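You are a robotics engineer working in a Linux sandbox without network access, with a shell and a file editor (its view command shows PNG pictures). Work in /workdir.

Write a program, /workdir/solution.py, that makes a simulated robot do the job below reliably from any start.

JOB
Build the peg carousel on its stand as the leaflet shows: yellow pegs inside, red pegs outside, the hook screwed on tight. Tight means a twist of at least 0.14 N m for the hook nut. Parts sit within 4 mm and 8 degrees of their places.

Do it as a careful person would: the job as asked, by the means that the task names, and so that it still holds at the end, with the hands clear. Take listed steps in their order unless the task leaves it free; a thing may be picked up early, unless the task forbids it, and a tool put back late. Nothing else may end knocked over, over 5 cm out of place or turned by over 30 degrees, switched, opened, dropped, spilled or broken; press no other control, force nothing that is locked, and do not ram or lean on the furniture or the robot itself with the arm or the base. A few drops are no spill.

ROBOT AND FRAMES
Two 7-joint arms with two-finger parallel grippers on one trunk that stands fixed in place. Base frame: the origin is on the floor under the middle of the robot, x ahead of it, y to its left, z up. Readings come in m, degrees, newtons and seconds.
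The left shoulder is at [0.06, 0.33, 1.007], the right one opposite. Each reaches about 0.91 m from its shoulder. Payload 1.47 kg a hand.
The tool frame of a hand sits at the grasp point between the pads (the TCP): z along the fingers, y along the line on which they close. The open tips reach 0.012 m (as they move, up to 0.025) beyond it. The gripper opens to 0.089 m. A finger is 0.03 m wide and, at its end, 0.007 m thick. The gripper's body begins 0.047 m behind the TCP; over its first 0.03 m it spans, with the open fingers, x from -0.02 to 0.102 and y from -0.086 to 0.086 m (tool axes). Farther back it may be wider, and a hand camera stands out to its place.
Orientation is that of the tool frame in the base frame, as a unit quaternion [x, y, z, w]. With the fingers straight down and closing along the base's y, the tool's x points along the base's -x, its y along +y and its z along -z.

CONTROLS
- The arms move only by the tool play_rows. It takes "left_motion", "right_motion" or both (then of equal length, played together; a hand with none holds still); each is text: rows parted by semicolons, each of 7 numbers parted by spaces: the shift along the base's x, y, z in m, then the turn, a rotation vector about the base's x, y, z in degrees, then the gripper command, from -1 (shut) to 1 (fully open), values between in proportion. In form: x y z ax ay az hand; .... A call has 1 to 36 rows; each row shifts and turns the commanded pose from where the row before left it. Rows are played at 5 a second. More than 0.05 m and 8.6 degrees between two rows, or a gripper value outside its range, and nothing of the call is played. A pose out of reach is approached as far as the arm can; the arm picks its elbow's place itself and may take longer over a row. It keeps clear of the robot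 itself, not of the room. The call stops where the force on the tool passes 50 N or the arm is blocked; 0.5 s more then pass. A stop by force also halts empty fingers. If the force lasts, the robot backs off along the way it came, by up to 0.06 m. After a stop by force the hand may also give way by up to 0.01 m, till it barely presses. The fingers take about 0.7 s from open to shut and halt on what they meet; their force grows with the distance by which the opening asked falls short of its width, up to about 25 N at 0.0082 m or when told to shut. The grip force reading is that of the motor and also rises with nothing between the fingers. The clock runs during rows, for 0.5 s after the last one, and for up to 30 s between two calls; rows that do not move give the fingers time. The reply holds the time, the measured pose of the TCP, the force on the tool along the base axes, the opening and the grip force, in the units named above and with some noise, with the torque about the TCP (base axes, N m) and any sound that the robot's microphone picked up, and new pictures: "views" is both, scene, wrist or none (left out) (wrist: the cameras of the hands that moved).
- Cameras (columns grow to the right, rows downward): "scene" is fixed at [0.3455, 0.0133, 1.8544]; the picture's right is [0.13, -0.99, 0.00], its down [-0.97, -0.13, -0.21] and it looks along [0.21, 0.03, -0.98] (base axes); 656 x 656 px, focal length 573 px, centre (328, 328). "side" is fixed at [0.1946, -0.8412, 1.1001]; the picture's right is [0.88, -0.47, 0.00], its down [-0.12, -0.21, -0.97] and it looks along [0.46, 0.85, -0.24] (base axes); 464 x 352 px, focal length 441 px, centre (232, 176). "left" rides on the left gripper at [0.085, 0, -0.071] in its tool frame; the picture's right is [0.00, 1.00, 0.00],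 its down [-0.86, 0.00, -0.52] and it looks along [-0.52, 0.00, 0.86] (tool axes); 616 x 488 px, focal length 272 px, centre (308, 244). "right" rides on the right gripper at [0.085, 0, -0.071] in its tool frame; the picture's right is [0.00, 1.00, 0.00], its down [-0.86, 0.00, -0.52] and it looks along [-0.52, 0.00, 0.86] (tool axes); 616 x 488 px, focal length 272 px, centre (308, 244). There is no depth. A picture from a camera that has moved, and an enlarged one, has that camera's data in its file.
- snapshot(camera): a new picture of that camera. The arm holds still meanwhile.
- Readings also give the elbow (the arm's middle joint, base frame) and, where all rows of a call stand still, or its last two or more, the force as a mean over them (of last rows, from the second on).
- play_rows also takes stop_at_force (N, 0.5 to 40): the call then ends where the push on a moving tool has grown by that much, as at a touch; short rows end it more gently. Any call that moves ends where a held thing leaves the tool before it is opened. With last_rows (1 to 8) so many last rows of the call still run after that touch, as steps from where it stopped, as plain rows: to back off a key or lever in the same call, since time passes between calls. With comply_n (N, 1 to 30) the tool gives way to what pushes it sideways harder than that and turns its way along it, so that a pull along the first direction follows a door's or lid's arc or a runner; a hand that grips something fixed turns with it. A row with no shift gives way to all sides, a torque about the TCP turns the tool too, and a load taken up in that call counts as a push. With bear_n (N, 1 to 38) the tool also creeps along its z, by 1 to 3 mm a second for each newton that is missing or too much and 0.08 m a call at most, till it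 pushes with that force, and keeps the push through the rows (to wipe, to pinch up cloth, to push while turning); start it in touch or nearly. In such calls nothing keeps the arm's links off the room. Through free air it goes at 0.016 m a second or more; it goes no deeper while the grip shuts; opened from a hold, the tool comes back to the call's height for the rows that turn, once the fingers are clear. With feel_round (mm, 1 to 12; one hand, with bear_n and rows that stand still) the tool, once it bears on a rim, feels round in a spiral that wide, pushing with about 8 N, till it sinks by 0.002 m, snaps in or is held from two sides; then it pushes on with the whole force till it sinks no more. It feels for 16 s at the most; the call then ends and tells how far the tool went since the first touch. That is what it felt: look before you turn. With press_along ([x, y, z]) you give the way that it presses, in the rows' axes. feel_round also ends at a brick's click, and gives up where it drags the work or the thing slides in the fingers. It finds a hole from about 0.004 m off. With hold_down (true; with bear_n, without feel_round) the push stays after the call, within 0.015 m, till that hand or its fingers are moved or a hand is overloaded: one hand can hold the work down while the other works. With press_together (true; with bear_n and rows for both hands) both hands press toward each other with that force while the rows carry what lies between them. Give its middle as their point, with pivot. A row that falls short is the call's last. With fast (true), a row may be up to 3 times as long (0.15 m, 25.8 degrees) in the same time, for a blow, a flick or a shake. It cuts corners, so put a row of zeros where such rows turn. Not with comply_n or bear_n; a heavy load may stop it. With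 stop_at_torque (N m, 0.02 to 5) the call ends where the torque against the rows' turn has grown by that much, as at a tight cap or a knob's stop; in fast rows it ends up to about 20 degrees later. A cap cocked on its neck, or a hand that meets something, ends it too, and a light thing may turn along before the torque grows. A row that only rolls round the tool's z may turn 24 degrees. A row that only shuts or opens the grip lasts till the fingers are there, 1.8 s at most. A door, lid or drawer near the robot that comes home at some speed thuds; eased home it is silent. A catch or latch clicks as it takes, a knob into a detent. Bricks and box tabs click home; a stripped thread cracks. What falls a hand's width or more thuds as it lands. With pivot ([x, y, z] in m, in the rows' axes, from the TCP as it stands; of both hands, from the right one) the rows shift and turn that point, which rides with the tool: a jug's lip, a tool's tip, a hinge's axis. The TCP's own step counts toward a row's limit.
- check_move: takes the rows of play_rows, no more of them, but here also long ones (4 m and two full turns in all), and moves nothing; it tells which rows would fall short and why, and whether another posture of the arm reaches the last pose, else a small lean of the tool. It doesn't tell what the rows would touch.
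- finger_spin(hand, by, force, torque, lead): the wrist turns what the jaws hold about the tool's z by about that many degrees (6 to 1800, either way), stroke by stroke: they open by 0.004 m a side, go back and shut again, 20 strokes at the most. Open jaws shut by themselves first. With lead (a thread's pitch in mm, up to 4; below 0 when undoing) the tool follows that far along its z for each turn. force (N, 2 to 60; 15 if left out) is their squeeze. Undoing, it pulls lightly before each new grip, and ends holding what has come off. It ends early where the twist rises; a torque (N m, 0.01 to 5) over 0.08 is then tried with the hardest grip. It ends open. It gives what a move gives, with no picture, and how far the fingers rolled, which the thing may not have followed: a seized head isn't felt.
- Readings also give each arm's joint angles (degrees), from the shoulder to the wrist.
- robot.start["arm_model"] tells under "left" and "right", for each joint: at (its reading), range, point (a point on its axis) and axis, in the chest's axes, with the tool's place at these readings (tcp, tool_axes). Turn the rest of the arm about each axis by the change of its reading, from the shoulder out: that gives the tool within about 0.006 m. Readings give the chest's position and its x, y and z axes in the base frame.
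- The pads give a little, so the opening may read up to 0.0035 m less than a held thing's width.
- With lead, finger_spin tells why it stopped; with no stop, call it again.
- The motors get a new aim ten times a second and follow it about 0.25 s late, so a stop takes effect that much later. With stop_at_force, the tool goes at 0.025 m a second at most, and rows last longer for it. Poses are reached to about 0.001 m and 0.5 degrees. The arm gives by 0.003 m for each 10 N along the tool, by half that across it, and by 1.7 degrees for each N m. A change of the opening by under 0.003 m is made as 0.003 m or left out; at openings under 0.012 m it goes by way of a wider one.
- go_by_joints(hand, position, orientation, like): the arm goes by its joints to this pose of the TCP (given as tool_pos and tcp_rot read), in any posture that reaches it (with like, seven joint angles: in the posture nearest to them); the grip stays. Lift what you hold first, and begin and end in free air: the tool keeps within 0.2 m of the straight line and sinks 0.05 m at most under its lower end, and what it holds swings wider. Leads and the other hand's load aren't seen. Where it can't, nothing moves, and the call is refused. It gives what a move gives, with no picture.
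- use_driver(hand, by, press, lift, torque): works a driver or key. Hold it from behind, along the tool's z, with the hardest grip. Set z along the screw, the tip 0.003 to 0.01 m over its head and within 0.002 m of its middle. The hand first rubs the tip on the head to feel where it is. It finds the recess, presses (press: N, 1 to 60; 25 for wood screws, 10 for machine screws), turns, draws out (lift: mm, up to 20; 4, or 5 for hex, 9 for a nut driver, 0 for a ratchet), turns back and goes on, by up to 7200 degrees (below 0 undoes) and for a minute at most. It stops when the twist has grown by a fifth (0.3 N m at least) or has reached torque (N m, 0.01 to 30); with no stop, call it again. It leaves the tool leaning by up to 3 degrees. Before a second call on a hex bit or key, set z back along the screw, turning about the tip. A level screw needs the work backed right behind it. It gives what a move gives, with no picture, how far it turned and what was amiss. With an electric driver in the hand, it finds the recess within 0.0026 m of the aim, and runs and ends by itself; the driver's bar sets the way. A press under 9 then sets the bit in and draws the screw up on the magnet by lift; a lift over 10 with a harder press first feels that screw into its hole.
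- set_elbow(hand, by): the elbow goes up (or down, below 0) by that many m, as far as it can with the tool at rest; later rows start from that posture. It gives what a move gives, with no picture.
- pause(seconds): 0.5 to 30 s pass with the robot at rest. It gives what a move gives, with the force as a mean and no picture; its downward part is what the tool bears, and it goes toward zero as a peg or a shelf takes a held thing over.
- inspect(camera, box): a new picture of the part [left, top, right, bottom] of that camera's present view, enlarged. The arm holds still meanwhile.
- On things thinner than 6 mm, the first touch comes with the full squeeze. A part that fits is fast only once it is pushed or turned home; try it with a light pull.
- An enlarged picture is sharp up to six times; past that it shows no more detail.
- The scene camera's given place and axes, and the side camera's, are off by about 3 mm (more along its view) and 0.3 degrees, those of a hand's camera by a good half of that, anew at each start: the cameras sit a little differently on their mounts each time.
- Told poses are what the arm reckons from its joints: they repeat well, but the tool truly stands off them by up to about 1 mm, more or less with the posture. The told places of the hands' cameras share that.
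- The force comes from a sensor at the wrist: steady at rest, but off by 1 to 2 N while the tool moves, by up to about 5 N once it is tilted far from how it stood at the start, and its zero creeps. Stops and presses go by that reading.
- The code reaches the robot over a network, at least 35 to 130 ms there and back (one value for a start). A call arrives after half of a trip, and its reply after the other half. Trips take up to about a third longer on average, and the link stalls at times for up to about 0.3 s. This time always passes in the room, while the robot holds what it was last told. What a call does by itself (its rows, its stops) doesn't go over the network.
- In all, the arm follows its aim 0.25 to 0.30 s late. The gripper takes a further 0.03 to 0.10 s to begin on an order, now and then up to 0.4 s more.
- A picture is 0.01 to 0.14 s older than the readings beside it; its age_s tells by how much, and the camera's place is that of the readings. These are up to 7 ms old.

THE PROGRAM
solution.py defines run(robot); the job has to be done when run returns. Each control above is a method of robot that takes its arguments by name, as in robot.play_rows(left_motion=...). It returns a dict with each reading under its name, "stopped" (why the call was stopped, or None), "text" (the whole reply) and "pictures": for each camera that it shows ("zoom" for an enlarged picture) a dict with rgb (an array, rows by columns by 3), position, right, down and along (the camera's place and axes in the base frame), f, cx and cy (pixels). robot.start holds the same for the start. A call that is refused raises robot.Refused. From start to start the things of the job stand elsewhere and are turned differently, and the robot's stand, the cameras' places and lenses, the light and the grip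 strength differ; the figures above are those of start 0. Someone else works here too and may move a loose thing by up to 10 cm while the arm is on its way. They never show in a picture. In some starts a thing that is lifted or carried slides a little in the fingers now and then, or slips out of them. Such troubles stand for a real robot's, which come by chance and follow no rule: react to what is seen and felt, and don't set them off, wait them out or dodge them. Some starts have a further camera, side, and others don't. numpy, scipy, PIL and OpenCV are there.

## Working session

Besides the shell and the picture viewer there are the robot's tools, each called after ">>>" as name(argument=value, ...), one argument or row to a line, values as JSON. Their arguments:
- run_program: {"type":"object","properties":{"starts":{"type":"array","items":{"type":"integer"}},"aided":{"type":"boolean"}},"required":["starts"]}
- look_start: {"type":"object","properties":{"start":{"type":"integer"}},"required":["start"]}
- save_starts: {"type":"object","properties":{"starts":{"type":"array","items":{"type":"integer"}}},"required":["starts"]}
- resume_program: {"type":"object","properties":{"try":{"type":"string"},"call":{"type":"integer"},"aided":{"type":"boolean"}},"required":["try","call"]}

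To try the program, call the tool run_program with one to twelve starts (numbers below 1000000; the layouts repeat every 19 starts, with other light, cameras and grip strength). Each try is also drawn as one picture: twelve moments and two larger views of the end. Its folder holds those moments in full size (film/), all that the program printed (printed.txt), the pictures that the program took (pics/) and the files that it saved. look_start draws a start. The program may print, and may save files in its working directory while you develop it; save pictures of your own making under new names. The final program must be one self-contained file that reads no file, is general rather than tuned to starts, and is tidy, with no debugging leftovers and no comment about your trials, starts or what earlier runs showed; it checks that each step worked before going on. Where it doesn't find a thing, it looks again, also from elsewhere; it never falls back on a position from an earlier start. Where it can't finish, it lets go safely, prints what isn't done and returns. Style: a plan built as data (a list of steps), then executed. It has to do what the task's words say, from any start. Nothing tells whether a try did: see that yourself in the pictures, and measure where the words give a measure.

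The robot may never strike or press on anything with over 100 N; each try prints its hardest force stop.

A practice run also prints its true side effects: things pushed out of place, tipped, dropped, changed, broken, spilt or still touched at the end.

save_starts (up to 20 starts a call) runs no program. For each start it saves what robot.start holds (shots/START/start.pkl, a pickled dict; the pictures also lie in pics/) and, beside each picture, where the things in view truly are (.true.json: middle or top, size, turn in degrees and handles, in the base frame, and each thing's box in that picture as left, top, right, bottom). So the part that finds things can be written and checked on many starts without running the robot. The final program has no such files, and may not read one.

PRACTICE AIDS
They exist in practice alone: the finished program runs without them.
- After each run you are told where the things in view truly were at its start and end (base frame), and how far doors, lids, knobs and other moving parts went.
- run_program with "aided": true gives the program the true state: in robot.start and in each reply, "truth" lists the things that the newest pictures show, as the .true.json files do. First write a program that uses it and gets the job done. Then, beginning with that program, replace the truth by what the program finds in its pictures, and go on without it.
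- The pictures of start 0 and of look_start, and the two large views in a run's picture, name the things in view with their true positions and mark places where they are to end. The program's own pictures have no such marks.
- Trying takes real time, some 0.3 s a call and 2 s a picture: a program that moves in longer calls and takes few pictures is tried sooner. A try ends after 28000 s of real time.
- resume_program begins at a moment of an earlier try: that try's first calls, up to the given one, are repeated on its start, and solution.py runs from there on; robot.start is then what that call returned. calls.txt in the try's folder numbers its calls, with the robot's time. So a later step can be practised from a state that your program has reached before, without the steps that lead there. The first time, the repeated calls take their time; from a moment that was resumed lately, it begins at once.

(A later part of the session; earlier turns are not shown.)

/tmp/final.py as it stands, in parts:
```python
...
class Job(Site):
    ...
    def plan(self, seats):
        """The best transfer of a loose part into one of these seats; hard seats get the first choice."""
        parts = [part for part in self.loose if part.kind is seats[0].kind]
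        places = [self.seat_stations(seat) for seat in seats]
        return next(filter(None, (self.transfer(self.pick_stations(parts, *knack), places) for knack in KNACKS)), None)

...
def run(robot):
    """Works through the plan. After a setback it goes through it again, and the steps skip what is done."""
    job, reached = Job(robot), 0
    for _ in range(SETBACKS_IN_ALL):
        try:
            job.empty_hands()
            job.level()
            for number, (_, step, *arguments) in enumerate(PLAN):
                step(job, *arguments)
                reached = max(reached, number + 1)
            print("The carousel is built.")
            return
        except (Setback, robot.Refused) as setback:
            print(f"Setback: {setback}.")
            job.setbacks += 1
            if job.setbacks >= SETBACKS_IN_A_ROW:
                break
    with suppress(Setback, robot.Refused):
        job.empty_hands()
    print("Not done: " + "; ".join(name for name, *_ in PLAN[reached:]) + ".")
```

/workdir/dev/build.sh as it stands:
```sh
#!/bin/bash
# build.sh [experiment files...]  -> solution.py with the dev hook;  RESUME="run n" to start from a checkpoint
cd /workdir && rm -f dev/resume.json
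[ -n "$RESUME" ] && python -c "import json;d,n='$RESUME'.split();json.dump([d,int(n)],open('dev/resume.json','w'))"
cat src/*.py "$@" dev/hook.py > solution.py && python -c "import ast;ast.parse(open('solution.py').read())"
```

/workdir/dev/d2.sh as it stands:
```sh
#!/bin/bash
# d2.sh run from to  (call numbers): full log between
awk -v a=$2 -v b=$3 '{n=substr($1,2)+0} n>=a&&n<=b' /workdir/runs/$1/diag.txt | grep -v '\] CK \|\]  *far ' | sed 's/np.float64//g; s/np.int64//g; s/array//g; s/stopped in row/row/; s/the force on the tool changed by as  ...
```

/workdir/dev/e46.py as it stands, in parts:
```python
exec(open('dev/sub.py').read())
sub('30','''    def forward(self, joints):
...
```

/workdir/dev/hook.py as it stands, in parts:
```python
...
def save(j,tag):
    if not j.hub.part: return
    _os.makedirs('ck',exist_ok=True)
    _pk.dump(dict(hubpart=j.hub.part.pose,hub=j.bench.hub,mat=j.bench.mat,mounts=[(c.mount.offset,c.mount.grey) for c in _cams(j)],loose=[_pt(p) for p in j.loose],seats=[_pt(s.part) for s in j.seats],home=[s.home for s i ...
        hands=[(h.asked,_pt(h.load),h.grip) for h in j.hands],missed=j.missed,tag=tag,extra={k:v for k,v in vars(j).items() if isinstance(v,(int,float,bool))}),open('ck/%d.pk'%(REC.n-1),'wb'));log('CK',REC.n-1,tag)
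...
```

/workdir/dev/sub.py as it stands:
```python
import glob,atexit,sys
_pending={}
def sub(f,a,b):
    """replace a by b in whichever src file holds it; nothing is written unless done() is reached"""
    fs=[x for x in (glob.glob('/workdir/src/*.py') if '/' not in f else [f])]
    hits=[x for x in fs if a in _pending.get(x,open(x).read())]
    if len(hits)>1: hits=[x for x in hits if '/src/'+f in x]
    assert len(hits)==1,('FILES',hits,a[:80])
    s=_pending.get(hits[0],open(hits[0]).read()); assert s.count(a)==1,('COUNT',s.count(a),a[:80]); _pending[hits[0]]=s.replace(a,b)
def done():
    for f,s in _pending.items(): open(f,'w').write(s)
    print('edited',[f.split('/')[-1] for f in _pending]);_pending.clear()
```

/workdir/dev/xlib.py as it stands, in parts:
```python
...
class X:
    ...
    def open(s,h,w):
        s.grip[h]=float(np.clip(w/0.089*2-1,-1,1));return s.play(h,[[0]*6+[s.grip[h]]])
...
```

```bash
cd /workdir; cat > dev/e47.py <<'EOF'
exec(open('dev/sub.py').read())
sub('90','''        except (Setback, robot.Refused) as setback:
''','''        except Exception as setback:
''')
sub('90','''    with suppress(Setback, robot.Refused):
''','''    with suppress(Exception):
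''')
sub('90','''    """Works through the plan. After a setback it goes through it again, and the steps skip what is done."""''',
'''    """Works through the plan. After a setback of any kind it goes through it again, and the steps skip what is done."""''')
done()
EOF
python dev/e47.py && python dev/final.py && python -c "
import importlib.util,time
t=time.time()
s=importlib.util.spec_from_file_location('solution','solution.py');m=importlib.util.module_from_spec(s)
import sys;sys.modules['solution']=m;s.loader.exec_module(m);print('import ok',round(time.time()-t,1))"; grep -n "log(\|shot(\|_FITS\|open(\|print(" solution.py; md5sum solution.py; cp solution.py bak/final_042.py
```

```text
edited ['90_run.py']
2561 lines; longest 140
import ok 0.6
443:            red, green, blue = np.moveaxis(np.log(self.rgb / self.mount.grey + 0.075), -1, 0)
2551:            print("The carousel is built.")
2554:            print(f"Setback: {setback}.")
2560:    print("Not done: " + "; ".join(name for name, *_ in PLAN[reached:]) + ".")
03219d0a12dceb8798325524f5f47612  solution.py
```

>>> run_program(
  starts=[119,120,121,122,123,124,125,126],
  aided=false,
)

```text
start 119: the program ran to its end; ended at 1354 s after 734 calls; force stops 0; side effects: none; picture: runs/042_start119/film.png
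truly, at the start (base frame, m): carousel arm middle [0.728, 0.439, 0.767], turned 176.0 degrees; hanging peg middle [0.785, -0.253, 0.779], turned 15.0 degrees; hanging peg middle [0.638, -0.356, 0.779], turned -40.0 degrees; carousel arm middle [0.592, 0.454, 0.751], turned -131.0 degrees; hanging peg middle [0.76, -0.146, 0.779], turned -58.0 degrees; hanging peg middle [0.771, -0.216, 0.779], turned -156.0 degrees; carousel arm middle [0.675, 0.352, 0.768], turned 0.0 degrees; hanging peg middle [0.751, -0.305, 0.779], turned 117.0 degrees; hanging peg middle [0.536, 0.032, 0.779], turned 69.0 degrees; carousel arm middle [0.536, 0.312, 0.756], turned 128.0 degrees; hanging peg middle [0.528, -0.361, 0.779], turned 110.0 degrees; hanging peg middle [0.653, -0.256, 0.78], turned 1.0 degrees; carousel arm middle [0.675, 0.264, 0.768], turned 0.0 degrees; hanging peg middle [0.722, -0.076, 0.779], turned -153.0 degrees; hanging peg middle [0.525, -0.293, 0.779], turned 112.0 degrees; carousel arm middle [0.688, 0.171, 0.756], turned 106.0 degrees
truly, at the end (base frame, m): carousel arm middle [0.614, 0.005, 0.814], turned -152.0 degrees; hanging peg middle [0.676, -0.036, 0.811], turned 86.0 degrees; hanging peg middle [0.572, -0.018, 0.81], turned 28.0 degrees; carousel arm middle [0.747, 0.073, 0.814], turned 26.0 degrees; hanging peg middle [0.743, -0.002, 0.811], turned -33.0 degrees; hanging peg middle [0.673, -0.083, 0.811], turned -93.0 degrees; carousel arm middle [0.742, -0.001, 0.814], turned -33.0 degrees; hanging peg middle [0.683, 0.116, 0.811], turned -96.0 degrees; hanging peg middle [0.782, -0.027, 0.81], turned 146.0 degrees; carousel arm middle [0.676, -0.034, 0.814], turned -93.0 degrees; hanging peg middle [0.748, 0.073, 0.811], turned -153.0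 degrees; hanging peg middle [0.576, 0.105, 0.811], turned 147.0 degrees; carousel arm middle [0.683, 0.114, 0.814], turned 88.0 degrees; hanging peg middle [0.615, 0.081, 0.811], turned 147.0 degrees; hanging peg middle [0.79, 0.094, 0.811], turned -152.0 degrees; carousel arm middle [0.617, 0.08, 0.814], turned 148.0 degrees
Setback: the arm slipped out of the fingers.
Setback: the yellow peg cannot be looked at from aside.
The carousel is built.

start 120: the program ran to its end; ended at 1618 s after 813 calls; force stops 0; side effects: none; picture: runs/042_start120/film.png
truly, at the start (base frame, m): carousel arm middle [0.625, 0.34, 0.768], turned 0.0 degrees; hanging peg middle [0.647, -0.46, 0.779], turned -24.0 degrees; hanging peg middle [0.733, -0.345, 0.779], turned 9.0 degrees; carousel arm middle [0.736, 0.208, 0.756], turned 101.0 degrees; hanging peg middle [0.495, -0.102, 0.779], turned -11.0 degrees; hanging peg middle [0.737, -0.302, 0.779], turned -159.0 degrees; carousel arm middle [0.538, 0.229, 0.77], turned -27.0 degrees; hanging peg middle [0.459, -0.345, 0.779], turned 99.0 degrees; hanging peg middle [0.737, -0.213, 0.779], turned 27.0 degrees; carousel arm middle [0.552, 0.285, 0.769], turned 1.0 degrees; hanging peg middle [0.469, -0.297, 0.779], turned 81.0 degrees; hanging peg middle [0.508, -0.47, 0.779], turned -118.0 degrees; carousel arm middle [0.625, 0.164, 0.768], turned 0.0 degrees; hanging peg middle [0.541, -0.213, 0.779], turned -20.0 degrees; hanging peg middle [0.735, -0.41, 0.779], turned -57.0 degrees; carousel arm middle [0.609, 0.074, 0.758], turned 53.0 degrees
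truly, at the end (base frame, m): carousel arm middle [0.563, -0.093, 0.815], turned -154.0 degrees; hanging peg middle [0.695, -0.099, 0.811], turned 150.0 degrees; hanging peg middle [0.52, -0.114, 0.811], turned -155.0 degrees; carousel arm middle [0.627, -0.134, 0.815], turned -92.0 degrees; hanging peg middle [0.627, -0.136, 0.811], turned 88.0 degrees; hanging peg middle [0.738, -0.003, 0.811], turned 26.0 degrees; carousel arm middle [0.693, -0.099, 0.815], turned -31.0 degrees; hanging peg middle [0.698, -0.024, 0.811], turned 25.0 degrees; hanging peg middle [0.734, -0.123, 0.811], turned -34.0 degrees; carousel arm middle [0.696, -0.025, 0.815], turned 28.0 degrees; hanging peg middle [0.634, 0.016, 0.811], turned -96.0 degrees; hanging peg middle [0.626, -0.182, 0.811], turned 87.0 degrees; carousel arm middle [0.569, -0.018, 0.815], turned 145.0 degrees; hanging peg middle [0.562, -0.094, 0.811], turned 22.0 degrees; hanging peg middle [0.636, 0.063, 0.811], turned 88.0 degrees; carousel arm middle [0.634, 0.015, 0.815], turned 87.0 degrees
Setback: the arm has another side up than it seemed.
Setback: the arm has another side up than it seemed.
Setback: the yellow peg measured 12 mm in the fingers instead of 10.
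The carousel is built.

start 121: the program ran to its end; ended at 1853 s after 969 calls; force stops 0; side effects: none; picture: runs/042_start121/film.png
truly, at the start (base frame, m): carousel arm middle [0.625, 0.49, 0.768], turned 0.0 degrees; hanging peg middle [0.653, -0.311, 0.779], turned -26.0 degrees; hanging peg middle [0.451, -0.284, 0.779], turned 139.0 degrees; carousel arm middle [0.5, 0.455, 0.756], turned -95.0 degrees; hanging peg middle [0.654, -0.05, 0.779], turned 14.0 degrees; hanging peg middle [0.674, -0.188, 0.756], turned 4.0 degrees; carousel arm middle [0.741, 0.334, 0.756], turned -65.0 degrees; hanging peg middle [0.747, -0.23, 0.756], turned -81.0 degrees; hanging peg middle [0.674, 0.008, 0.779], turned -9.0 degrees; carousel arm middle [0.62, 0.411, 0.758], turned 91.0 degrees; hanging peg middle [0.728, -0.167, 0.779], turned -157.0 degrees; hanging peg middle [0.546, -0.167, 0.769], turned 119.0 degrees; carousel arm middle [0.625, 0.314, 0.768], turned 0.0 degrees; hanging peg middle [0.713, 0.066, 0.779], turned 104.0 degrees; hanging peg middle [0.68, -0.231, 0.757], turned -132.0 degrees; carousel arm middle [0.537, 0.206, 0.756], turned 109.0 degrees
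truly, at the end (base frame, m): carousel arm middle [0.636, 0.164, 0.815], turned 85.0 degrees; hanging peg middle [0.695, 0.05, 0.811], turned -29.0 degrees; hanging peg middle [0.741, 0.14, 0.811], turned -156.0 degrees; carousel arm middle [0.567, 0.129, 0.815], turned 149.0 degrees; hanging peg middle [0.563, 0.055, 0.811], turned 25.0 degrees; hanging peg middle [0.734, 0.025, 0.811], turned -29.0 degrees; carousel arm middle [0.698, 0.121, 0.815], turned 24.0 degrees; hanging peg middle [0.625, 0.014, 0.811], turned 87.0 degrees; hanging peg middle [0.522, 0.034, 0.811], turned -154.0 degrees; carousel arm middle [0.564, 0.056, 0.815], turned -152.0 degrees; hanging peg middle [0.565, 0.13, 0.811], turned 149.0 degrees; hanging peg middle [0.64, 0.212, 0.811], turned -98.0 degrees; carousel arm middle [0.693, 0.051, 0.815], turned -32.0 degrees; hanging peg middle [0.699, 0.122, 0.811], turned -154.0 degrees; hanging peg middle [0.526, 0.154, 0.811], turned 151.0 degrees; carousel arm middle [0.625, 0.016, 0.815], turned -95.0 degrees
The carousel is built.

start 122: the program ran to its end; ended at 1296 s after 685 calls; force stops 0; side effects: none; picture: runs/042_start122/film.png
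truly, at the start (base frame, m): carousel arm middle [0.574, 0.352, 0.778], turned -28.0 degrees; hanging peg middle [0.467, -0.304, 0.779], turned -83.0 degrees; hanging peg middle [0.668, -0.33, 0.779], turned 95.0 degrees; carousel arm middle [0.722, 0.325, 0.756], turned 162.0 degrees; hanging peg middle [0.473, -0.175, 0.779], turned 167.0 degrees; hanging peg middle [0.712, -0.243, 0.779], turned -99.0 degrees; carousel arm middle [0.496, 0.329, 0.756], turned -90.0 degrees; hanging peg middle [0.676, -0.417, 0.779], turned 165.0 degrees; hanging peg middle [0.611, -0.184, 0.779], turned -33.0 degrees; carousel arm middle [0.625, 0.258, 0.768], turned 0.0 degrees; hanging peg middle [0.465, -0.228, 0.779], turned 30.0 degrees; hanging peg middle [0.503, -0.422, 0.779], turned 28.0 degrees; carousel arm middle [0.506, 0.22, 0.756], turned -173.0 degrees; hanging peg middle [0.709, -0.053, 0.779], turned 50.0 degrees; hanging peg middle [0.71, -0.306, 0.779], turned 37.0 degrees; carousel arm middle [0.605, 0.127, 0.756], turned -114.0 degrees
truly, at the end (base frame, m): carousel arm middle [0.636, 0.064, 0.815], turned 85.0 degrees; hanging peg middle [0.567, 0.032, 0.811], turned -34.0 degrees; hanging peg middle [0.641, 0.112, 0.811], turned -94.0 degrees; carousel arm middle [0.697, 0.023, 0.815], turned 27.0 degrees; hanging peg middle [0.561, -0.043, 0.811], turned 27.0 degrees; hanging peg middle [0.52, -0.063, 0.811], turned 24.0 degrees; carousel arm middle [0.568, 0.031, 0.815], turned 146.0 degrees; hanging peg middle [0.693, -0.053, 0.811], turned -32.0 degrees; hanging peg middle [0.74, 0.045, 0.811], turned 24.0 degrees; carousel arm middle [0.563, -0.042, 0.815], turned -154.0 degrees; hanging peg middle [0.698, 0.024, 0.811], turned 27.0 degrees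; hanging peg middle [0.731, -0.079, 0.811], turned -35.0 degrees; carousel arm middle [0.624, -0.084, 0.815], turned -95.0 degrees; hanging peg middle [0.623, -0.086, 0.811], turned 85.0 degrees; hanging peg middle [0.528, 0.058, 0.811], turned -34.0 degrees; carousel arm middle [0.691, -0.052, 0.815], turned -35.0 degrees
The carousel is built.

start 123: the program ran to its end; ended at 1346 s after 696 calls; force stops 0; side effects: none; picture: runs/042_start123/film.png
truly, at the start (base frame, m): carousel arm middle [0.597, 0.335, 0.77], turned 135.0 degrees; hanging peg middle [0.741, -0.277, 0.779], turned 14.0 degrees; hanging peg middle [0.733, -0.229, 0.779], turned -30.0 degrees; carousel arm middle [0.731, 0.346, 0.754], turned -1.0 degrees; hanging peg middle [0.666, -0.126, 0.779], turned -102.0 degrees; hanging peg middle [0.678, -0.44, 0.779], turned -94.0 degrees; carousel arm middle [0.499, 0.282, 0.756], turned 120.0 degrees; hanging peg middle [0.488, -0.36, 0.779], turned 47.0 degrees; hanging peg middle [0.614, -0.132, 0.779], turned 42.0 degrees; carousel arm middle [0.625, 0.258, 0.768], turned 0.0 degrees; hanging peg middle [0.479, -0.247, 0.779], turned 134.0 degrees; hanging peg middle [0.449, -0.301, 0.779], turned 31.0 degrees; carousel arm middle [0.625, 0.214, 0.768], turned 0.0 degrees; hanging peg middle [0.702, -0.17, 0.779], turned 35.0 degrees; hanging peg middle [0.681, -0.36, 0.779], turned 76.0 degrees; carousel arm middle [0.557, 0.142, 0.756], turned 133.0 degrees
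truly, at the end (base frame, m): carousel arm middle [0.564, -0.043, 0.815], turned -153.0 degrees; hanging peg middle [0.694, -0.051, 0.811], turned -33.0 degrees; hanging peg middle [0.521, -0.065, 0.811], turned 31.0 degrees; carousel arm middle [0.625, -0.084, 0.815], turned -94.0 degrees; hanging peg middle [0.698, 0.025, 0.811], turned 28.0 degrees; hanging peg middle [0.639, 0.112, 0.811], turned 85.0 degrees; carousel arm middle [0.696, 0.024, 0.815], turned 28.0 degrees; hanging peg middle [0.635, 0.066, 0.811], turned -98.0 degrees; hanging peg middle [0.739, 0.047, 0.811], turned -153.0 degrees; carousel arm middle [0.635, 0.064, 0.815], turned 86.0 degrees; hanging peg middle [0.562, -0.044, 0.811], turned -152.0 degrees; hanging peg middle [0.528, 0.057, 0.811], turned 145.0 degrees; carousel arm middle [0.693, -0.051, 0.815], turned -33.0 degrees; hanging peg middle [0.567, 0.032, 0.811], turned -30.0 degrees; hanging peg middle [0.622, -0.132, 0.811], turned 87.0 degrees; carousel arm middle [0.568, 0.031, 0.815], turned 147.0 degrees
Setback: the yellow peg slipped out of the fingers.
The carousel is built.

start 124: the program ran to its end; ended at 206 s after 117 calls; force stops 0; side effects: carousel hook is still touched; picture: runs/042_start124/film.png
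truly, at the start (base frame, m): carousel arm middle [0.608, 0.424, 0.752], turned 110.0 degrees; hanging peg middle [0.564, -0.354, 0.779], turned 88.0 degrees; hanging peg middle [0.57, -0.455, 0.77], turned -91.0 degrees; carousel arm middle [0.633, 0.295, 0.78], turned 172.0 degrees; hanging peg middle [0.659, 0.123, 0.779], turned 166.0 degrees; hanging peg middle [0.479, -0.295, 0.779], turned -79.0 degrees; carousel arm middle [0.5, 0.231, 0.756], turned 40.0 degrees; hanging peg middle [0.682, -0.43, 0.779], turned -162.0 degrees; hanging peg middle [0.517, 0.003, 0.779], turned 126.0 degrees; carousel arm middle [0.625, 0.258, 0.768], turned 0.0 degrees; hanging peg middle [0.454, -0.362, 0.779], turned 3.0 degrees; hanging peg middle [0.536, -0.403, 0.779], turned -140.0 degrees; carousel arm middle [0.625, 0.214, 0.768], turned 0.0 degrees; hanging peg middle [0.493, -0.161, 0.779], turned -3.0 degrees; hanging peg middle [0.729, -0.282, 0.779], turned -148.0 degrees; carousel arm middle [0.555, 0.108, 0.756], turned 97.0 degrees
truly, at the end (base frame, m): carousel arm middle [0.608, 0.424, 0.752], turned 110.0 degrees; hanging peg middle [0.564, -0.354, 0.779], turned 88.0 degrees; hanging peg middle [0.57, -0.455, 0.77], turned -91.0 degrees; carousel arm middle [0.636, 0.293, 0.779], turned 180.0 degrees; hanging peg middle [0.659, 0.123, 0.779], turned 166.0 degrees; hanging peg middle [0.479, -0.295, 0.779], turned -79.0 degrees; carousel arm middle [0.507, 0.223, 0.758], turned 39.0 degrees; hanging peg middle [0.682, -0.43, 0.779], turned -162.0 degrees; hanging peg middle [0.517, 0.003, 0.779], turned 126.0 degrees; carousel arm middle [0.625, 0.258, 0.768], turned 0.0 degrees; hanging peg middle [0.454, -0.362, 0.779], turned 3.0 degrees;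 hanging peg middle [0.536, -0.403, 0.779], turned -140.0 degrees; carousel arm middle [0.625, 0.214, 0.768], turned 0.0 degrees; hanging peg middle [0.493, -0.161, 0.779], turned -3.0 degrees; hanging peg middle [0.729, -0.282, 0.779], turned -148.0 degrees; carousel arm middle [0.555, 0.108, 0.756], turned 97.0 degrees
Setback: something lies where the hook was to be set down.
Setback: something lies where the hook was to be set down.
Setback: something lies where the hook was to be set down.
Setback: something lies where the hook was to be set down.
Setback: something lies where the hook was to be set down.
Setback: something lies where the hook was to be set down.
Setback: something lies where the hook was to be set down.
Setback: something lies where the hook was to be set down.
Not done: set three arms into every other slot; set three arms into the slots between; start the hook on the stud; screw the hook tight; see that the carousel sits level; press the yellow pegs into the inner holes; press the red pegs into the outer holes; see that the carousel still sits level; look the carousel over with the hands clear.

start 125: the program ran to its end; ended at 1358 s after 750 calls; force stops 0; side effects: none; picture: runs/042_start125/film.png
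truly, at the start (base frame, m): carousel arm middle [0.575, 0.44, 0.768], turned 0.0 degrees; hanging peg middle [0.419, -0.18, 0.779], turned 6.0 degrees; hanging peg middle [0.525, -0.354, 0.779], turned -43.0 degrees; carousel arm middle [0.475, 0.419, 0.756], turned -103.0 degrees; hanging peg middle [0.419, 0.138, 0.779], turned -9.0 degrees; hanging peg middle [0.464, -0.345, 0.779], turned 7.0 degrees; carousel arm middle [0.676, 0.314, 0.756], turned 85.0 degrees; hanging peg middle [0.673, -0.3, 0.779], turned 47.0 degrees; hanging peg middle [0.691, -0.125, 0.779], turned 156.0 degrees; carousel arm middle [0.575, 0.308, 0.768], turned 0.0 degrees; hanging peg middle [0.388, -0.24, 0.77], turned -78.0 degrees; hanging peg middle [0.593, -0.339, 0.779], turned 14.0 degrees; carousel arm middle [0.575, 0.264, 0.768], turned 0.0 degrees; hanging peg middle [0.558, -0.028, 0.779], turned -70.0 degrees; hanging peg middle [0.501, -0.259, 0.779], turned -180.0 degrees; carousel arm middle [0.585, 0.179, 0.756], turned -59.0 degrees
truly, at the end (base frame, m): carousel arm middle [0.513, 0.008, 0.815], turned -154.0 degrees; hanging peg middle [0.512, 0.007, 0.811], turned 27.0 degrees; hanging peg middle [0.47, -0.014, 0.811], turned 27.0 degrees; carousel arm middle [0.575, -0.034, 0.815], turned -94.0 degrees; hanging peg middle [0.648, 0.075, 0.811], turned 27.0 degrees; hanging peg middle [0.475, 0.105, 0.811], turned 148.0 degrees; carousel arm middle [0.647, 0.074, 0.815], turned 26.0 degrees; hanging peg middle [0.575, -0.036, 0.811], turned -95.0 degrees; hanging peg middle [0.689, 0.095, 0.811], turned -153.0 degrees; carousel arm middle [0.642, -0.001, 0.815], turned -34.0 degrees; hanging peg middle [0.643, -0.002, 0.811], turned -31.0 degrees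; hanging peg middle [0.681, -0.028, 0.811], turned -34.0 degrees; carousel arm middle [0.584, 0.115, 0.815], turned 87.0 degrees; hanging peg middle [0.584, 0.117, 0.811], turned 88.0 degrees; hanging peg middle [0.586, 0.163, 0.811], turned 89.0 degrees; carousel arm middle [0.517, 0.08, 0.815], turned 149.0 degrees
Setback: the hook slipped out of the fingers.
Setback: the red peg slipped out of the fingers.
The carousel is built.

start 126: the program ran to its end; ended at 1439 s after 769 calls; force stops 0; side effects: none; picture: runs/042_start126/film.png
truly, at the start (base frame, m): carousel arm middle [0.629, 0.482, 0.752], turned 75.0 degrees; hanging peg middle [0.617, -0.343, 0.779], turned 97.0 degrees; hanging peg middle [0.47, -0.376, 0.779], turned 145.0 degrees; carousel arm middle [0.575, 0.396, 0.768], turned 0.0 degrees; hanging peg middle [0.413, 0.01, 0.779], turned -27.0 degrees; hanging peg middle [0.528, -0.381, 0.779], turned -96.0 degrees; carousel arm middle [0.575, 0.352, 0.768], turned 0.0 degrees; hanging peg middle [0.663, -0.267, 0.779], turned -30.0 degrees; hanging peg middle [0.563, -0.07, 0.779], turned 144.0 degrees; carousel arm middle [0.665, 0.283, 0.756], turned -91.0 degrees; hanging peg middle [0.42, -0.338, 0.779], turned 71.0 degrees; hanging peg middle [0.492, -0.332, 0.779], turned -164.0 degrees; carousel arm middle [0.453, 0.369, 0.756], turned 58.0 degrees; hanging peg middle [0.553, -0.035, 0.779], turned -17.0 degrees; hanging peg middle [0.438, -0.193, 0.779], turned 94.0 degrees; carousel arm middle [0.517, 0.179, 0.756], turned 151.0 degrees
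truly, at the end (base frame, m): carousel arm middle [0.584, 0.114, 0.815], turned 87.0 degrees; hanging peg middle [0.649, 0.072, 0.811], turned 25.0 degrees; hanging peg middle [0.586, 0.162, 0.811], turned 86.0 degrees; carousel arm middle [0.513, 0.008, 0.815], turned -155.0 degrees; hanging peg middle [0.511, 0.008, 0.811], turned -154.0 degrees; hanging peg middle [0.477, 0.105, 0.811], turned 149.0 degrees; carousel arm middle [0.643, 0.001, 0.815], turned -31.0 degrees; hanging peg middle [0.516, 0.081, 0.811], turned 148.0 degrees; hanging peg middle [0.691, 0.092, 0.811], turned 26.0 degrees; carousel arm middle [0.647, 0.072, 0.815], turned 25.0 degrees; hanging peg middle [0.584, 0.116, 0.811], turned -93.0 degrees; hanging peg middle [0.573, -0.082, 0.811], turned 88.0 degrees; carousel arm middle [0.576, -0.034, 0.815], turned -94.0 degrees; hanging peg middle [0.576, -0.036, 0.811], turned -94.0 degrees; hanging peg middle [0.684, -0.024, 0.811], turned 152.0 degrees; carousel arm middle [0.517, 0.08, 0.815], turned 148.0 degrees
Setback: the hook slipped out of the fingers.
Setback: the yellow peg slipped out of the fingers.
The carousel is built.
```

```bash
cd /workdir; ls runs/042_start124 runs/042_start124/film; ls runs/042_start124/pics | grep png | tail -22; sed -n 40,120p runs/042_start124/calls.txt | cut -c1-210
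```

```text
runs/042_start124:
calls.txt
film
film.png
pics
printed.txt
solution.py

runs/042_start124/film:
00_0s.png
01_15s.png
02_30s.png
03_44s.png
04_58s.png
05_101s.png
06_108s.png
07_124s.png
08_146s.png
09_164s.png
10_188s.png
11_206s.png
052_zoom.png
053_zoom.png
054_zoom.png
055_zoom.png
057_zoom.png
058_zoom.png
059_zoom.png
060_zoom.png
063_zoom.png
064_zoom.png
065_zoom.png
066_zoom.png
070_zoom.png
078_zoom.png
084_zoom.png
092_zoom.png
097_zoom.png
106_zoom.png
112_zoom.png
120_zoom.png
126_zoom.png
134_zoom.png
40 49.8 s inspect
41 49.8 s inspect
42 53.8 s play_rows
43 57.9 s play_rows
44 58.0 s inspect
45 58.0 s inspect
46 58.1 s inspect
47 58.2 s inspect
48 62.0 s play_rows
49 62.0 s inspect
50 62.2 s inspect
51 62.2 s inspect
52 62.3 s inspect
53 67.2 s play_rows
54 67.2 s inspect
55 67.3 s inspect
56 67.4 s inspect
57 67.5 s inspect
58 101.5 s play_rows
59 106.1 s play_rows
60 106.2 s inspect
61 107.6 s play_rows
62 109.8 s play_rows
63 110.8 s play_rows
64 112.8 s play_rows
65 116.7 s play_rows
66 116.8 s inspect
67 118.0 s play_rows
68 119.1 s play_rows
69 121.1 s play_rows
70 124.0 s play_rows
71 124.1 s inspect
72 125.4 s play_rows
73 126.4 s play_rows
74 127.4 s play_rows
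75 128.4 s play_rows
76 130.4 s play_rows
77 137.5 s play_rows
78 137.6 s inspect
79 138.9 s play_rows
80 139.9 s play_rows
81 141.9 s play_rows
82 144.4 s play_rows
83 144.5 s inspect
84 145.8 s play_rows
85 146.9 s play_rows
86 148.0 s play_rows
87 149.1 s play_rows
88 151.1 s play_rows
89 153.8 s play_rows
90 153.9 s inspect
91 155.1 s play_rows
92 156.1 s play_rows
93 158.1 s play_rows
94 164.1 s play_rows
95 164.1 s inspect
96 165.4 s play_rows
97 166.4 s play_rows
98 167.5 s play_rows
99 168.5 s play_rows
100 170.6 s play_rows
101 176.5 s play_rows
102 176.6 s inspect
103 177.9 s play_rows
104 178.9 s play_rows
105 180.9 s play_rows
106 188.0 s play_rows
107 188.1 s inspect
108 189.3 s play_rows
109 190.4 s play_rows
110 191.5 s play_rows
111 192.5 s play_rows
112 194.5 s play_rows
113 201.7 s play_rows
114 201.7 s inspect
115 203.0 s play_rows
116 204.1 s play_rows
117 206.1 s play_rows
```

View /workdir/runs/042_start124/film.png

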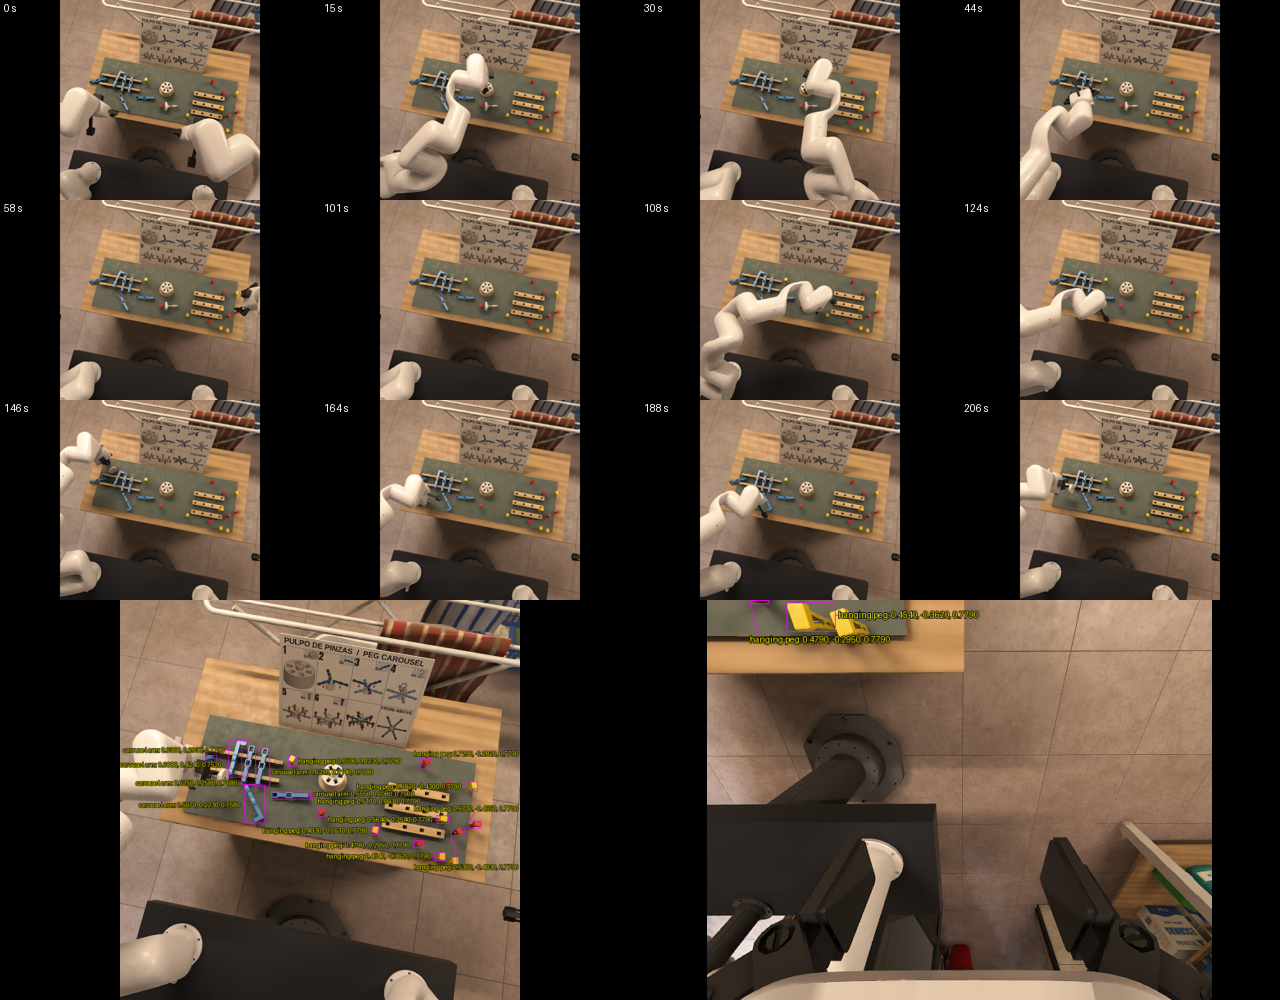

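```bash
cd /workdir; python - <<'EOF'
from PIL import Image
ims=[Image.open(f'runs/042_start124/pics/{n}_zoom.png').resize((462,366)) for n in ('070','078','084','092','097','106')]
M=Image.new('RGB',(462*3,366*2))
for k,i in enumerate(ims): M.paste(i,(462*(k%3),366*(k//3)))
M.save('dev/m1.png')
EOF
dev/build.sh && echo built
```

```text
built
```

View /workdir/dev/m1.png

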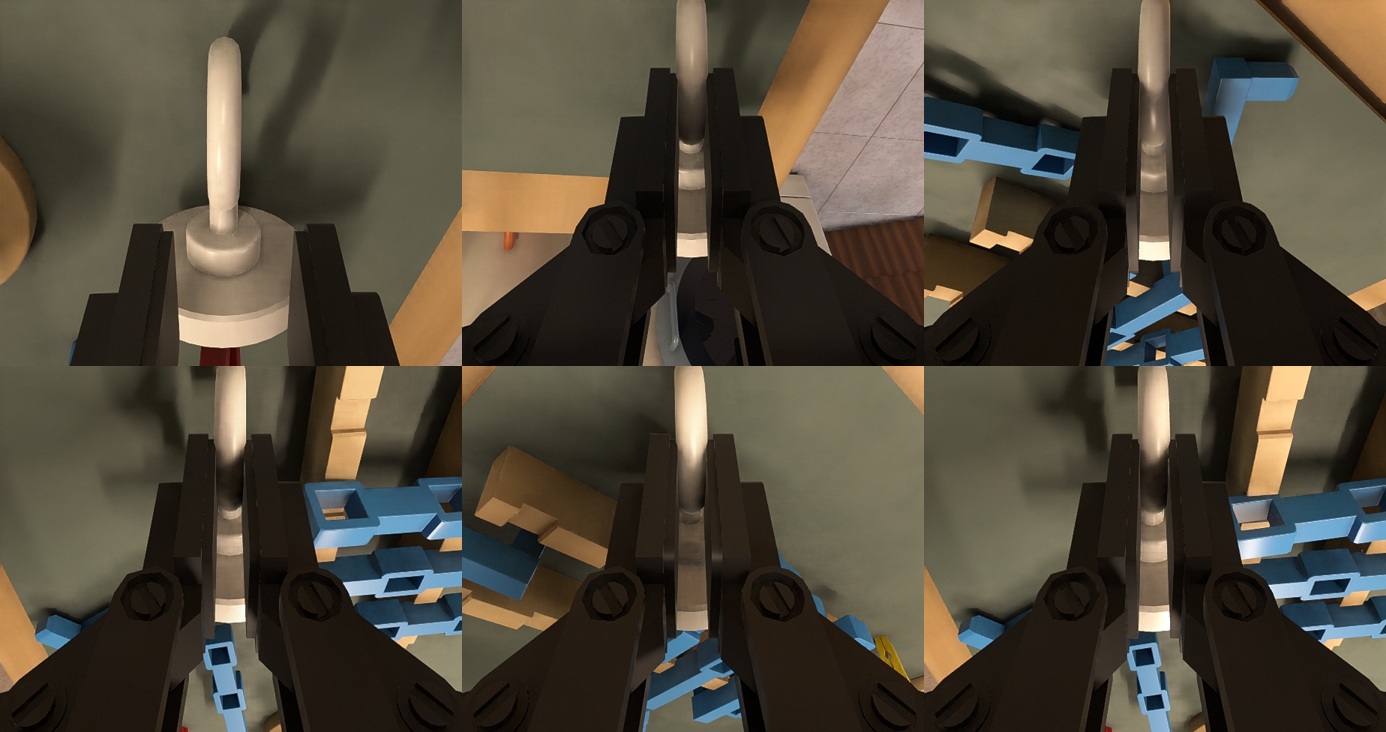

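>>> run_program(
  starts=[124],
  aided=true,
)

```text
start 124: the program ran to its end; ended at 1622 s after 880 calls; force stops 0; side effects: none; picture: runs/043_start124/film.png
truly, at the start (base frame, m): carousel arm middle [0.608, 0.424, 0.752], turned 110.0 degrees; hanging peg middle [0.564, -0.354, 0.779], turned 88.0 degrees; hanging peg middle [0.57, -0.455, 0.77], turned -91.0 degrees; carousel arm middle [0.633, 0.295, 0.78], turned 172.0 degrees; hanging peg middle [0.659, 0.123, 0.779], turned 166.0 degrees; hanging peg middle [0.479, -0.295, 0.779], turned -79.0 degrees; carousel arm middle [0.5, 0.231, 0.756], turned 40.0 degrees; hanging peg middle [0.682, -0.43, 0.779], turned -162.0 degrees; hanging peg middle [0.517, 0.003, 0.779], turned 126.0 degrees; carousel arm middle [0.625, 0.258, 0.768], turned 0.0 degrees; hanging peg middle [0.454, -0.362, 0.779], turned 3.0 degrees; hanging peg middle [0.536, -0.403, 0.779], turned -140.0 degrees; carousel arm middle [0.625, 0.214, 0.768], turned 0.0 degrees; hanging peg middle [0.493, -0.161, 0.779], turned -3.0 degrees; hanging peg middle [0.729, -0.282, 0.779], turned -148.0 degrees; carousel arm middle [0.555, 0.108, 0.756], turned 97.0 degrees
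truly, at the end (base frame, m): carousel arm middle [0.628, -0.085, 0.815], turned -91.0 degrees; hanging peg middle [0.697, 0.026, 0.811], turned 27.0 degrees; hanging peg middle [0.63, 0.112, 0.811], turned -90.0 degrees; carousel arm middle [0.695, -0.047, 0.815], turned -29.0 degrees; hanging peg middle [0.628, -0.087, 0.811], turned 91.0 degrees; hanging peg middle [0.737, 0.048, 0.811], turned 28.0 degrees; carousel arm middle [0.695, 0.025, 0.815], turned 29.0 degrees; hanging peg middle [0.563, -0.047, 0.811], turned -150.0 degrees; hanging peg middle [0.523, -0.068, 0.811], turned 27.0 degrees; carousel arm middle [0.565, -0.046, 0.815], turned -152.0 degrees; hanging peg middle [0.63, 0.065, 0.811], turned -89.0 degrees; hanging peg middle [0.627, -0.133, 0.811], turned 89.0 degrees; carousel arm middle [0.63, 0.064, 0.815], turned 90.0 degrees; hanging peg middle [0.564, 0.027, 0.811], turned -28.0 degrees; hanging peg middle [0.685, -0.252, 0.756], turned 154.0 degrees; carousel arm middle [0.565, 0.026, 0.815], turned 151.0 degrees
Setback: the arm slipped out of the fingers.
Setback: the yellow peg slipped out of the fingers.
Setback: the yellow peg slipped out of the fingers.
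Setback: the red peg slipped out of the fingers.
Setback: no red peg is within reach.
Setback: no red peg is within reach.
Setback: no red peg is within reach.
Setback: no red peg is within reach.
Setback: no red peg is within reach.
Setback: no red peg is within reach.
Setback: no red peg is within reach.
Not done: press the red pegs into the outer holes; see that the carousel still sits level; look the carousel over with the hands clear.
real 2596 s, cpu 266 s, calls 881
```

```bash
cd /workdir; dev/d2.sh 043_start124 55 90 190; echo ...; grep -n "SETBACK" runs/043_start124/diag.txt | cut -c1-120; dev/d2.sh 043_start124 760 900 220 | grep -v "bench\|level\|star\|TRUE" | head -70
```

```text
58 survey arm[62, 77, 86, 89, 91, 96] yellow peg[74, 79, 80, 89, 94, 95] red peg[63, 87, 91, 93, 94, 94] hook[95]
58 park hook [ 0.521 -0.023 0.776]
61 refit hook 1.17 82 [ 0.5 -2.9 -1.3 0.2 0.5 0.2]
64 seized 8.1 [ 0.1 0.2 -0.1] 27.6
67 in hand 0.88 [ 0.7 -1. 0.7 -0. -0. -0. ]
69 lowered, left -1.6 [-0.1 0.1 0.1] [-0.03 0.03 -0.01]
72 refit hook 0.24 85 [-0.4 -0.4 0.5 -0.3 0.1 0.5]
80 look around [0.489 0.35 0.749]
...
104:[213 346] SETBACK in go : the arm slipped out of the fingers
189:[381 680] SETBACK in go : the yellow peg slipped out of the fingers
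217:[432 775] SETBACK in go : the yellow peg slipped out of the fingers
448:[786 1414] SETBACK in go : the red peg slipped out of the fingers
467:[813 1449] SETBACK in free : no red peg is within reach
485:[826 1484] SETBACK in free : no red peg is within reach
503:[837 1512] SETBACK in free : no red peg is within reach
521:[848 1539] SETBACK in free : no red peg is within reach
539:[859 1566] SETBACK in free : no red peg is within reach
557:[870 1593] SETBACK in free : no red peg is within reach
575:[881 1621] SETBACK in free : no red peg is within reach
762 lowered, left 42.1 [-0.2 0.2 -0.2] [-0.08 -0.12 0. ]
763 unlike [ 8.6 11.6 15.1 18. 20.8] 5365
764 lowered, left 19.7 [0.4 0.2 0.1] [-0.12 -0.05 0.02]
765 unlike [15.8 25.5 30. 34.7 38. ] 4227
769 host [0.77] 147 [ 0.7 -1.4 -0.1 0.4 0.3 0.4]
769 check red peg [0.45, 0.85, 0.9, 0.87] 88 beside 0.2 proud 14.7 askew 1.4
775 press -7.0 [-6.1, -3.1] [2.2 2.3 2.6 4.8]
777 host [0.74, 0.1, 0.72, 0.0, 0.14, 0.72, 0.72, 0.74, 0.05, 0.2] 121 [ 1.1 -1.4 0.3 0.2 0.3 -0.1]
777 check red peg [0.9, 0.91, 0.9, 0.31] 84 beside 0.3 proud 0.1 askew 0.8
778 plan ('red peg', ([ 0.729, -0.282, 0.797]), ([34., -0., -0.]), 'r [0, 0, 6] ax1 f-1 p15 op14 lean15 c0.5', '->', 149, 'r [0, 0, 6] ax1 f-1 p15 op14 lean15 c0.3', []) 0.4s
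781 refit red peg 0.93 69 [-1.2 0.6 0.3 0.5 -0.2 -1.8]
784 seized 16.0 [-0.5 0.5 0.1] 27.8
786 stop: row 8 (right hand): the held thing left the tool; the commanded pose is now the measured one
786 sound: ['heard: thud']
786 SETBACK in go : the red peg slipped out of the fingers
789 tighten
798 look around [ 0.667 -0.183 0.749]
813 survey arm[] yellow peg[] red peg[92] hook[]
813 plan None 1.7s
813 plan None 1.8s
813 free
813 park red peg [ 0.676 -0.27 0.755]
813 SETBACK in free : no red peg is within reach
817 tighten
826 survey arm[] yellow peg[] red peg[92] hook[]
826 plan None 1.6s
826 plan None 1.6s
826 free
826 park red peg [ 0.676 -0.27 0.755]
826 SETBACK in free : no red peg is within reach
828 tighten
837 survey arm[] yellow peg[] red peg[92] hook[]
837 plan None 1.7s
837 plan None 1.7s
837 free
837 park red peg [ 0.676 -0.27 0.755]
837 SETBACK in free : no red peg is within reach
839 tighten
848 survey arm[] yellow peg[] red peg[92] hook[]
848 plan None 1.8s
848 plan None 1.7s
848 free
848 park red peg [ 0.676 -0.27 0.755]
848 SETBACK in free : no red peg is within reach
850 tighten
859 survey arm[] yellow peg[] red peg[92] hook[]
859 plan None 1.6s
859 plan None 1.6s
859 free
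859 park red peg [ 0.676 -0.27 0.755]
859 SETBACK in free : no red peg is within reach
861 tighten
870 survey arm[] yellow peg[] red peg[92] hook[]
870 plan None 1.8s
870 plan None 1.8s
870 free
870 park red peg [ 0.676 -0.27 0.755]
870 SETBACK in free : no red peg is within reach
872 tighten
881 survey arm[] yellow peg[] red peg[92] hook[]
881 plan None 1.7s
881 plan None 1.8s
881 free
881 park red peg [ 0.676 -0.27 0.755]
881 SETBACK in free : no red peg is within reach
```

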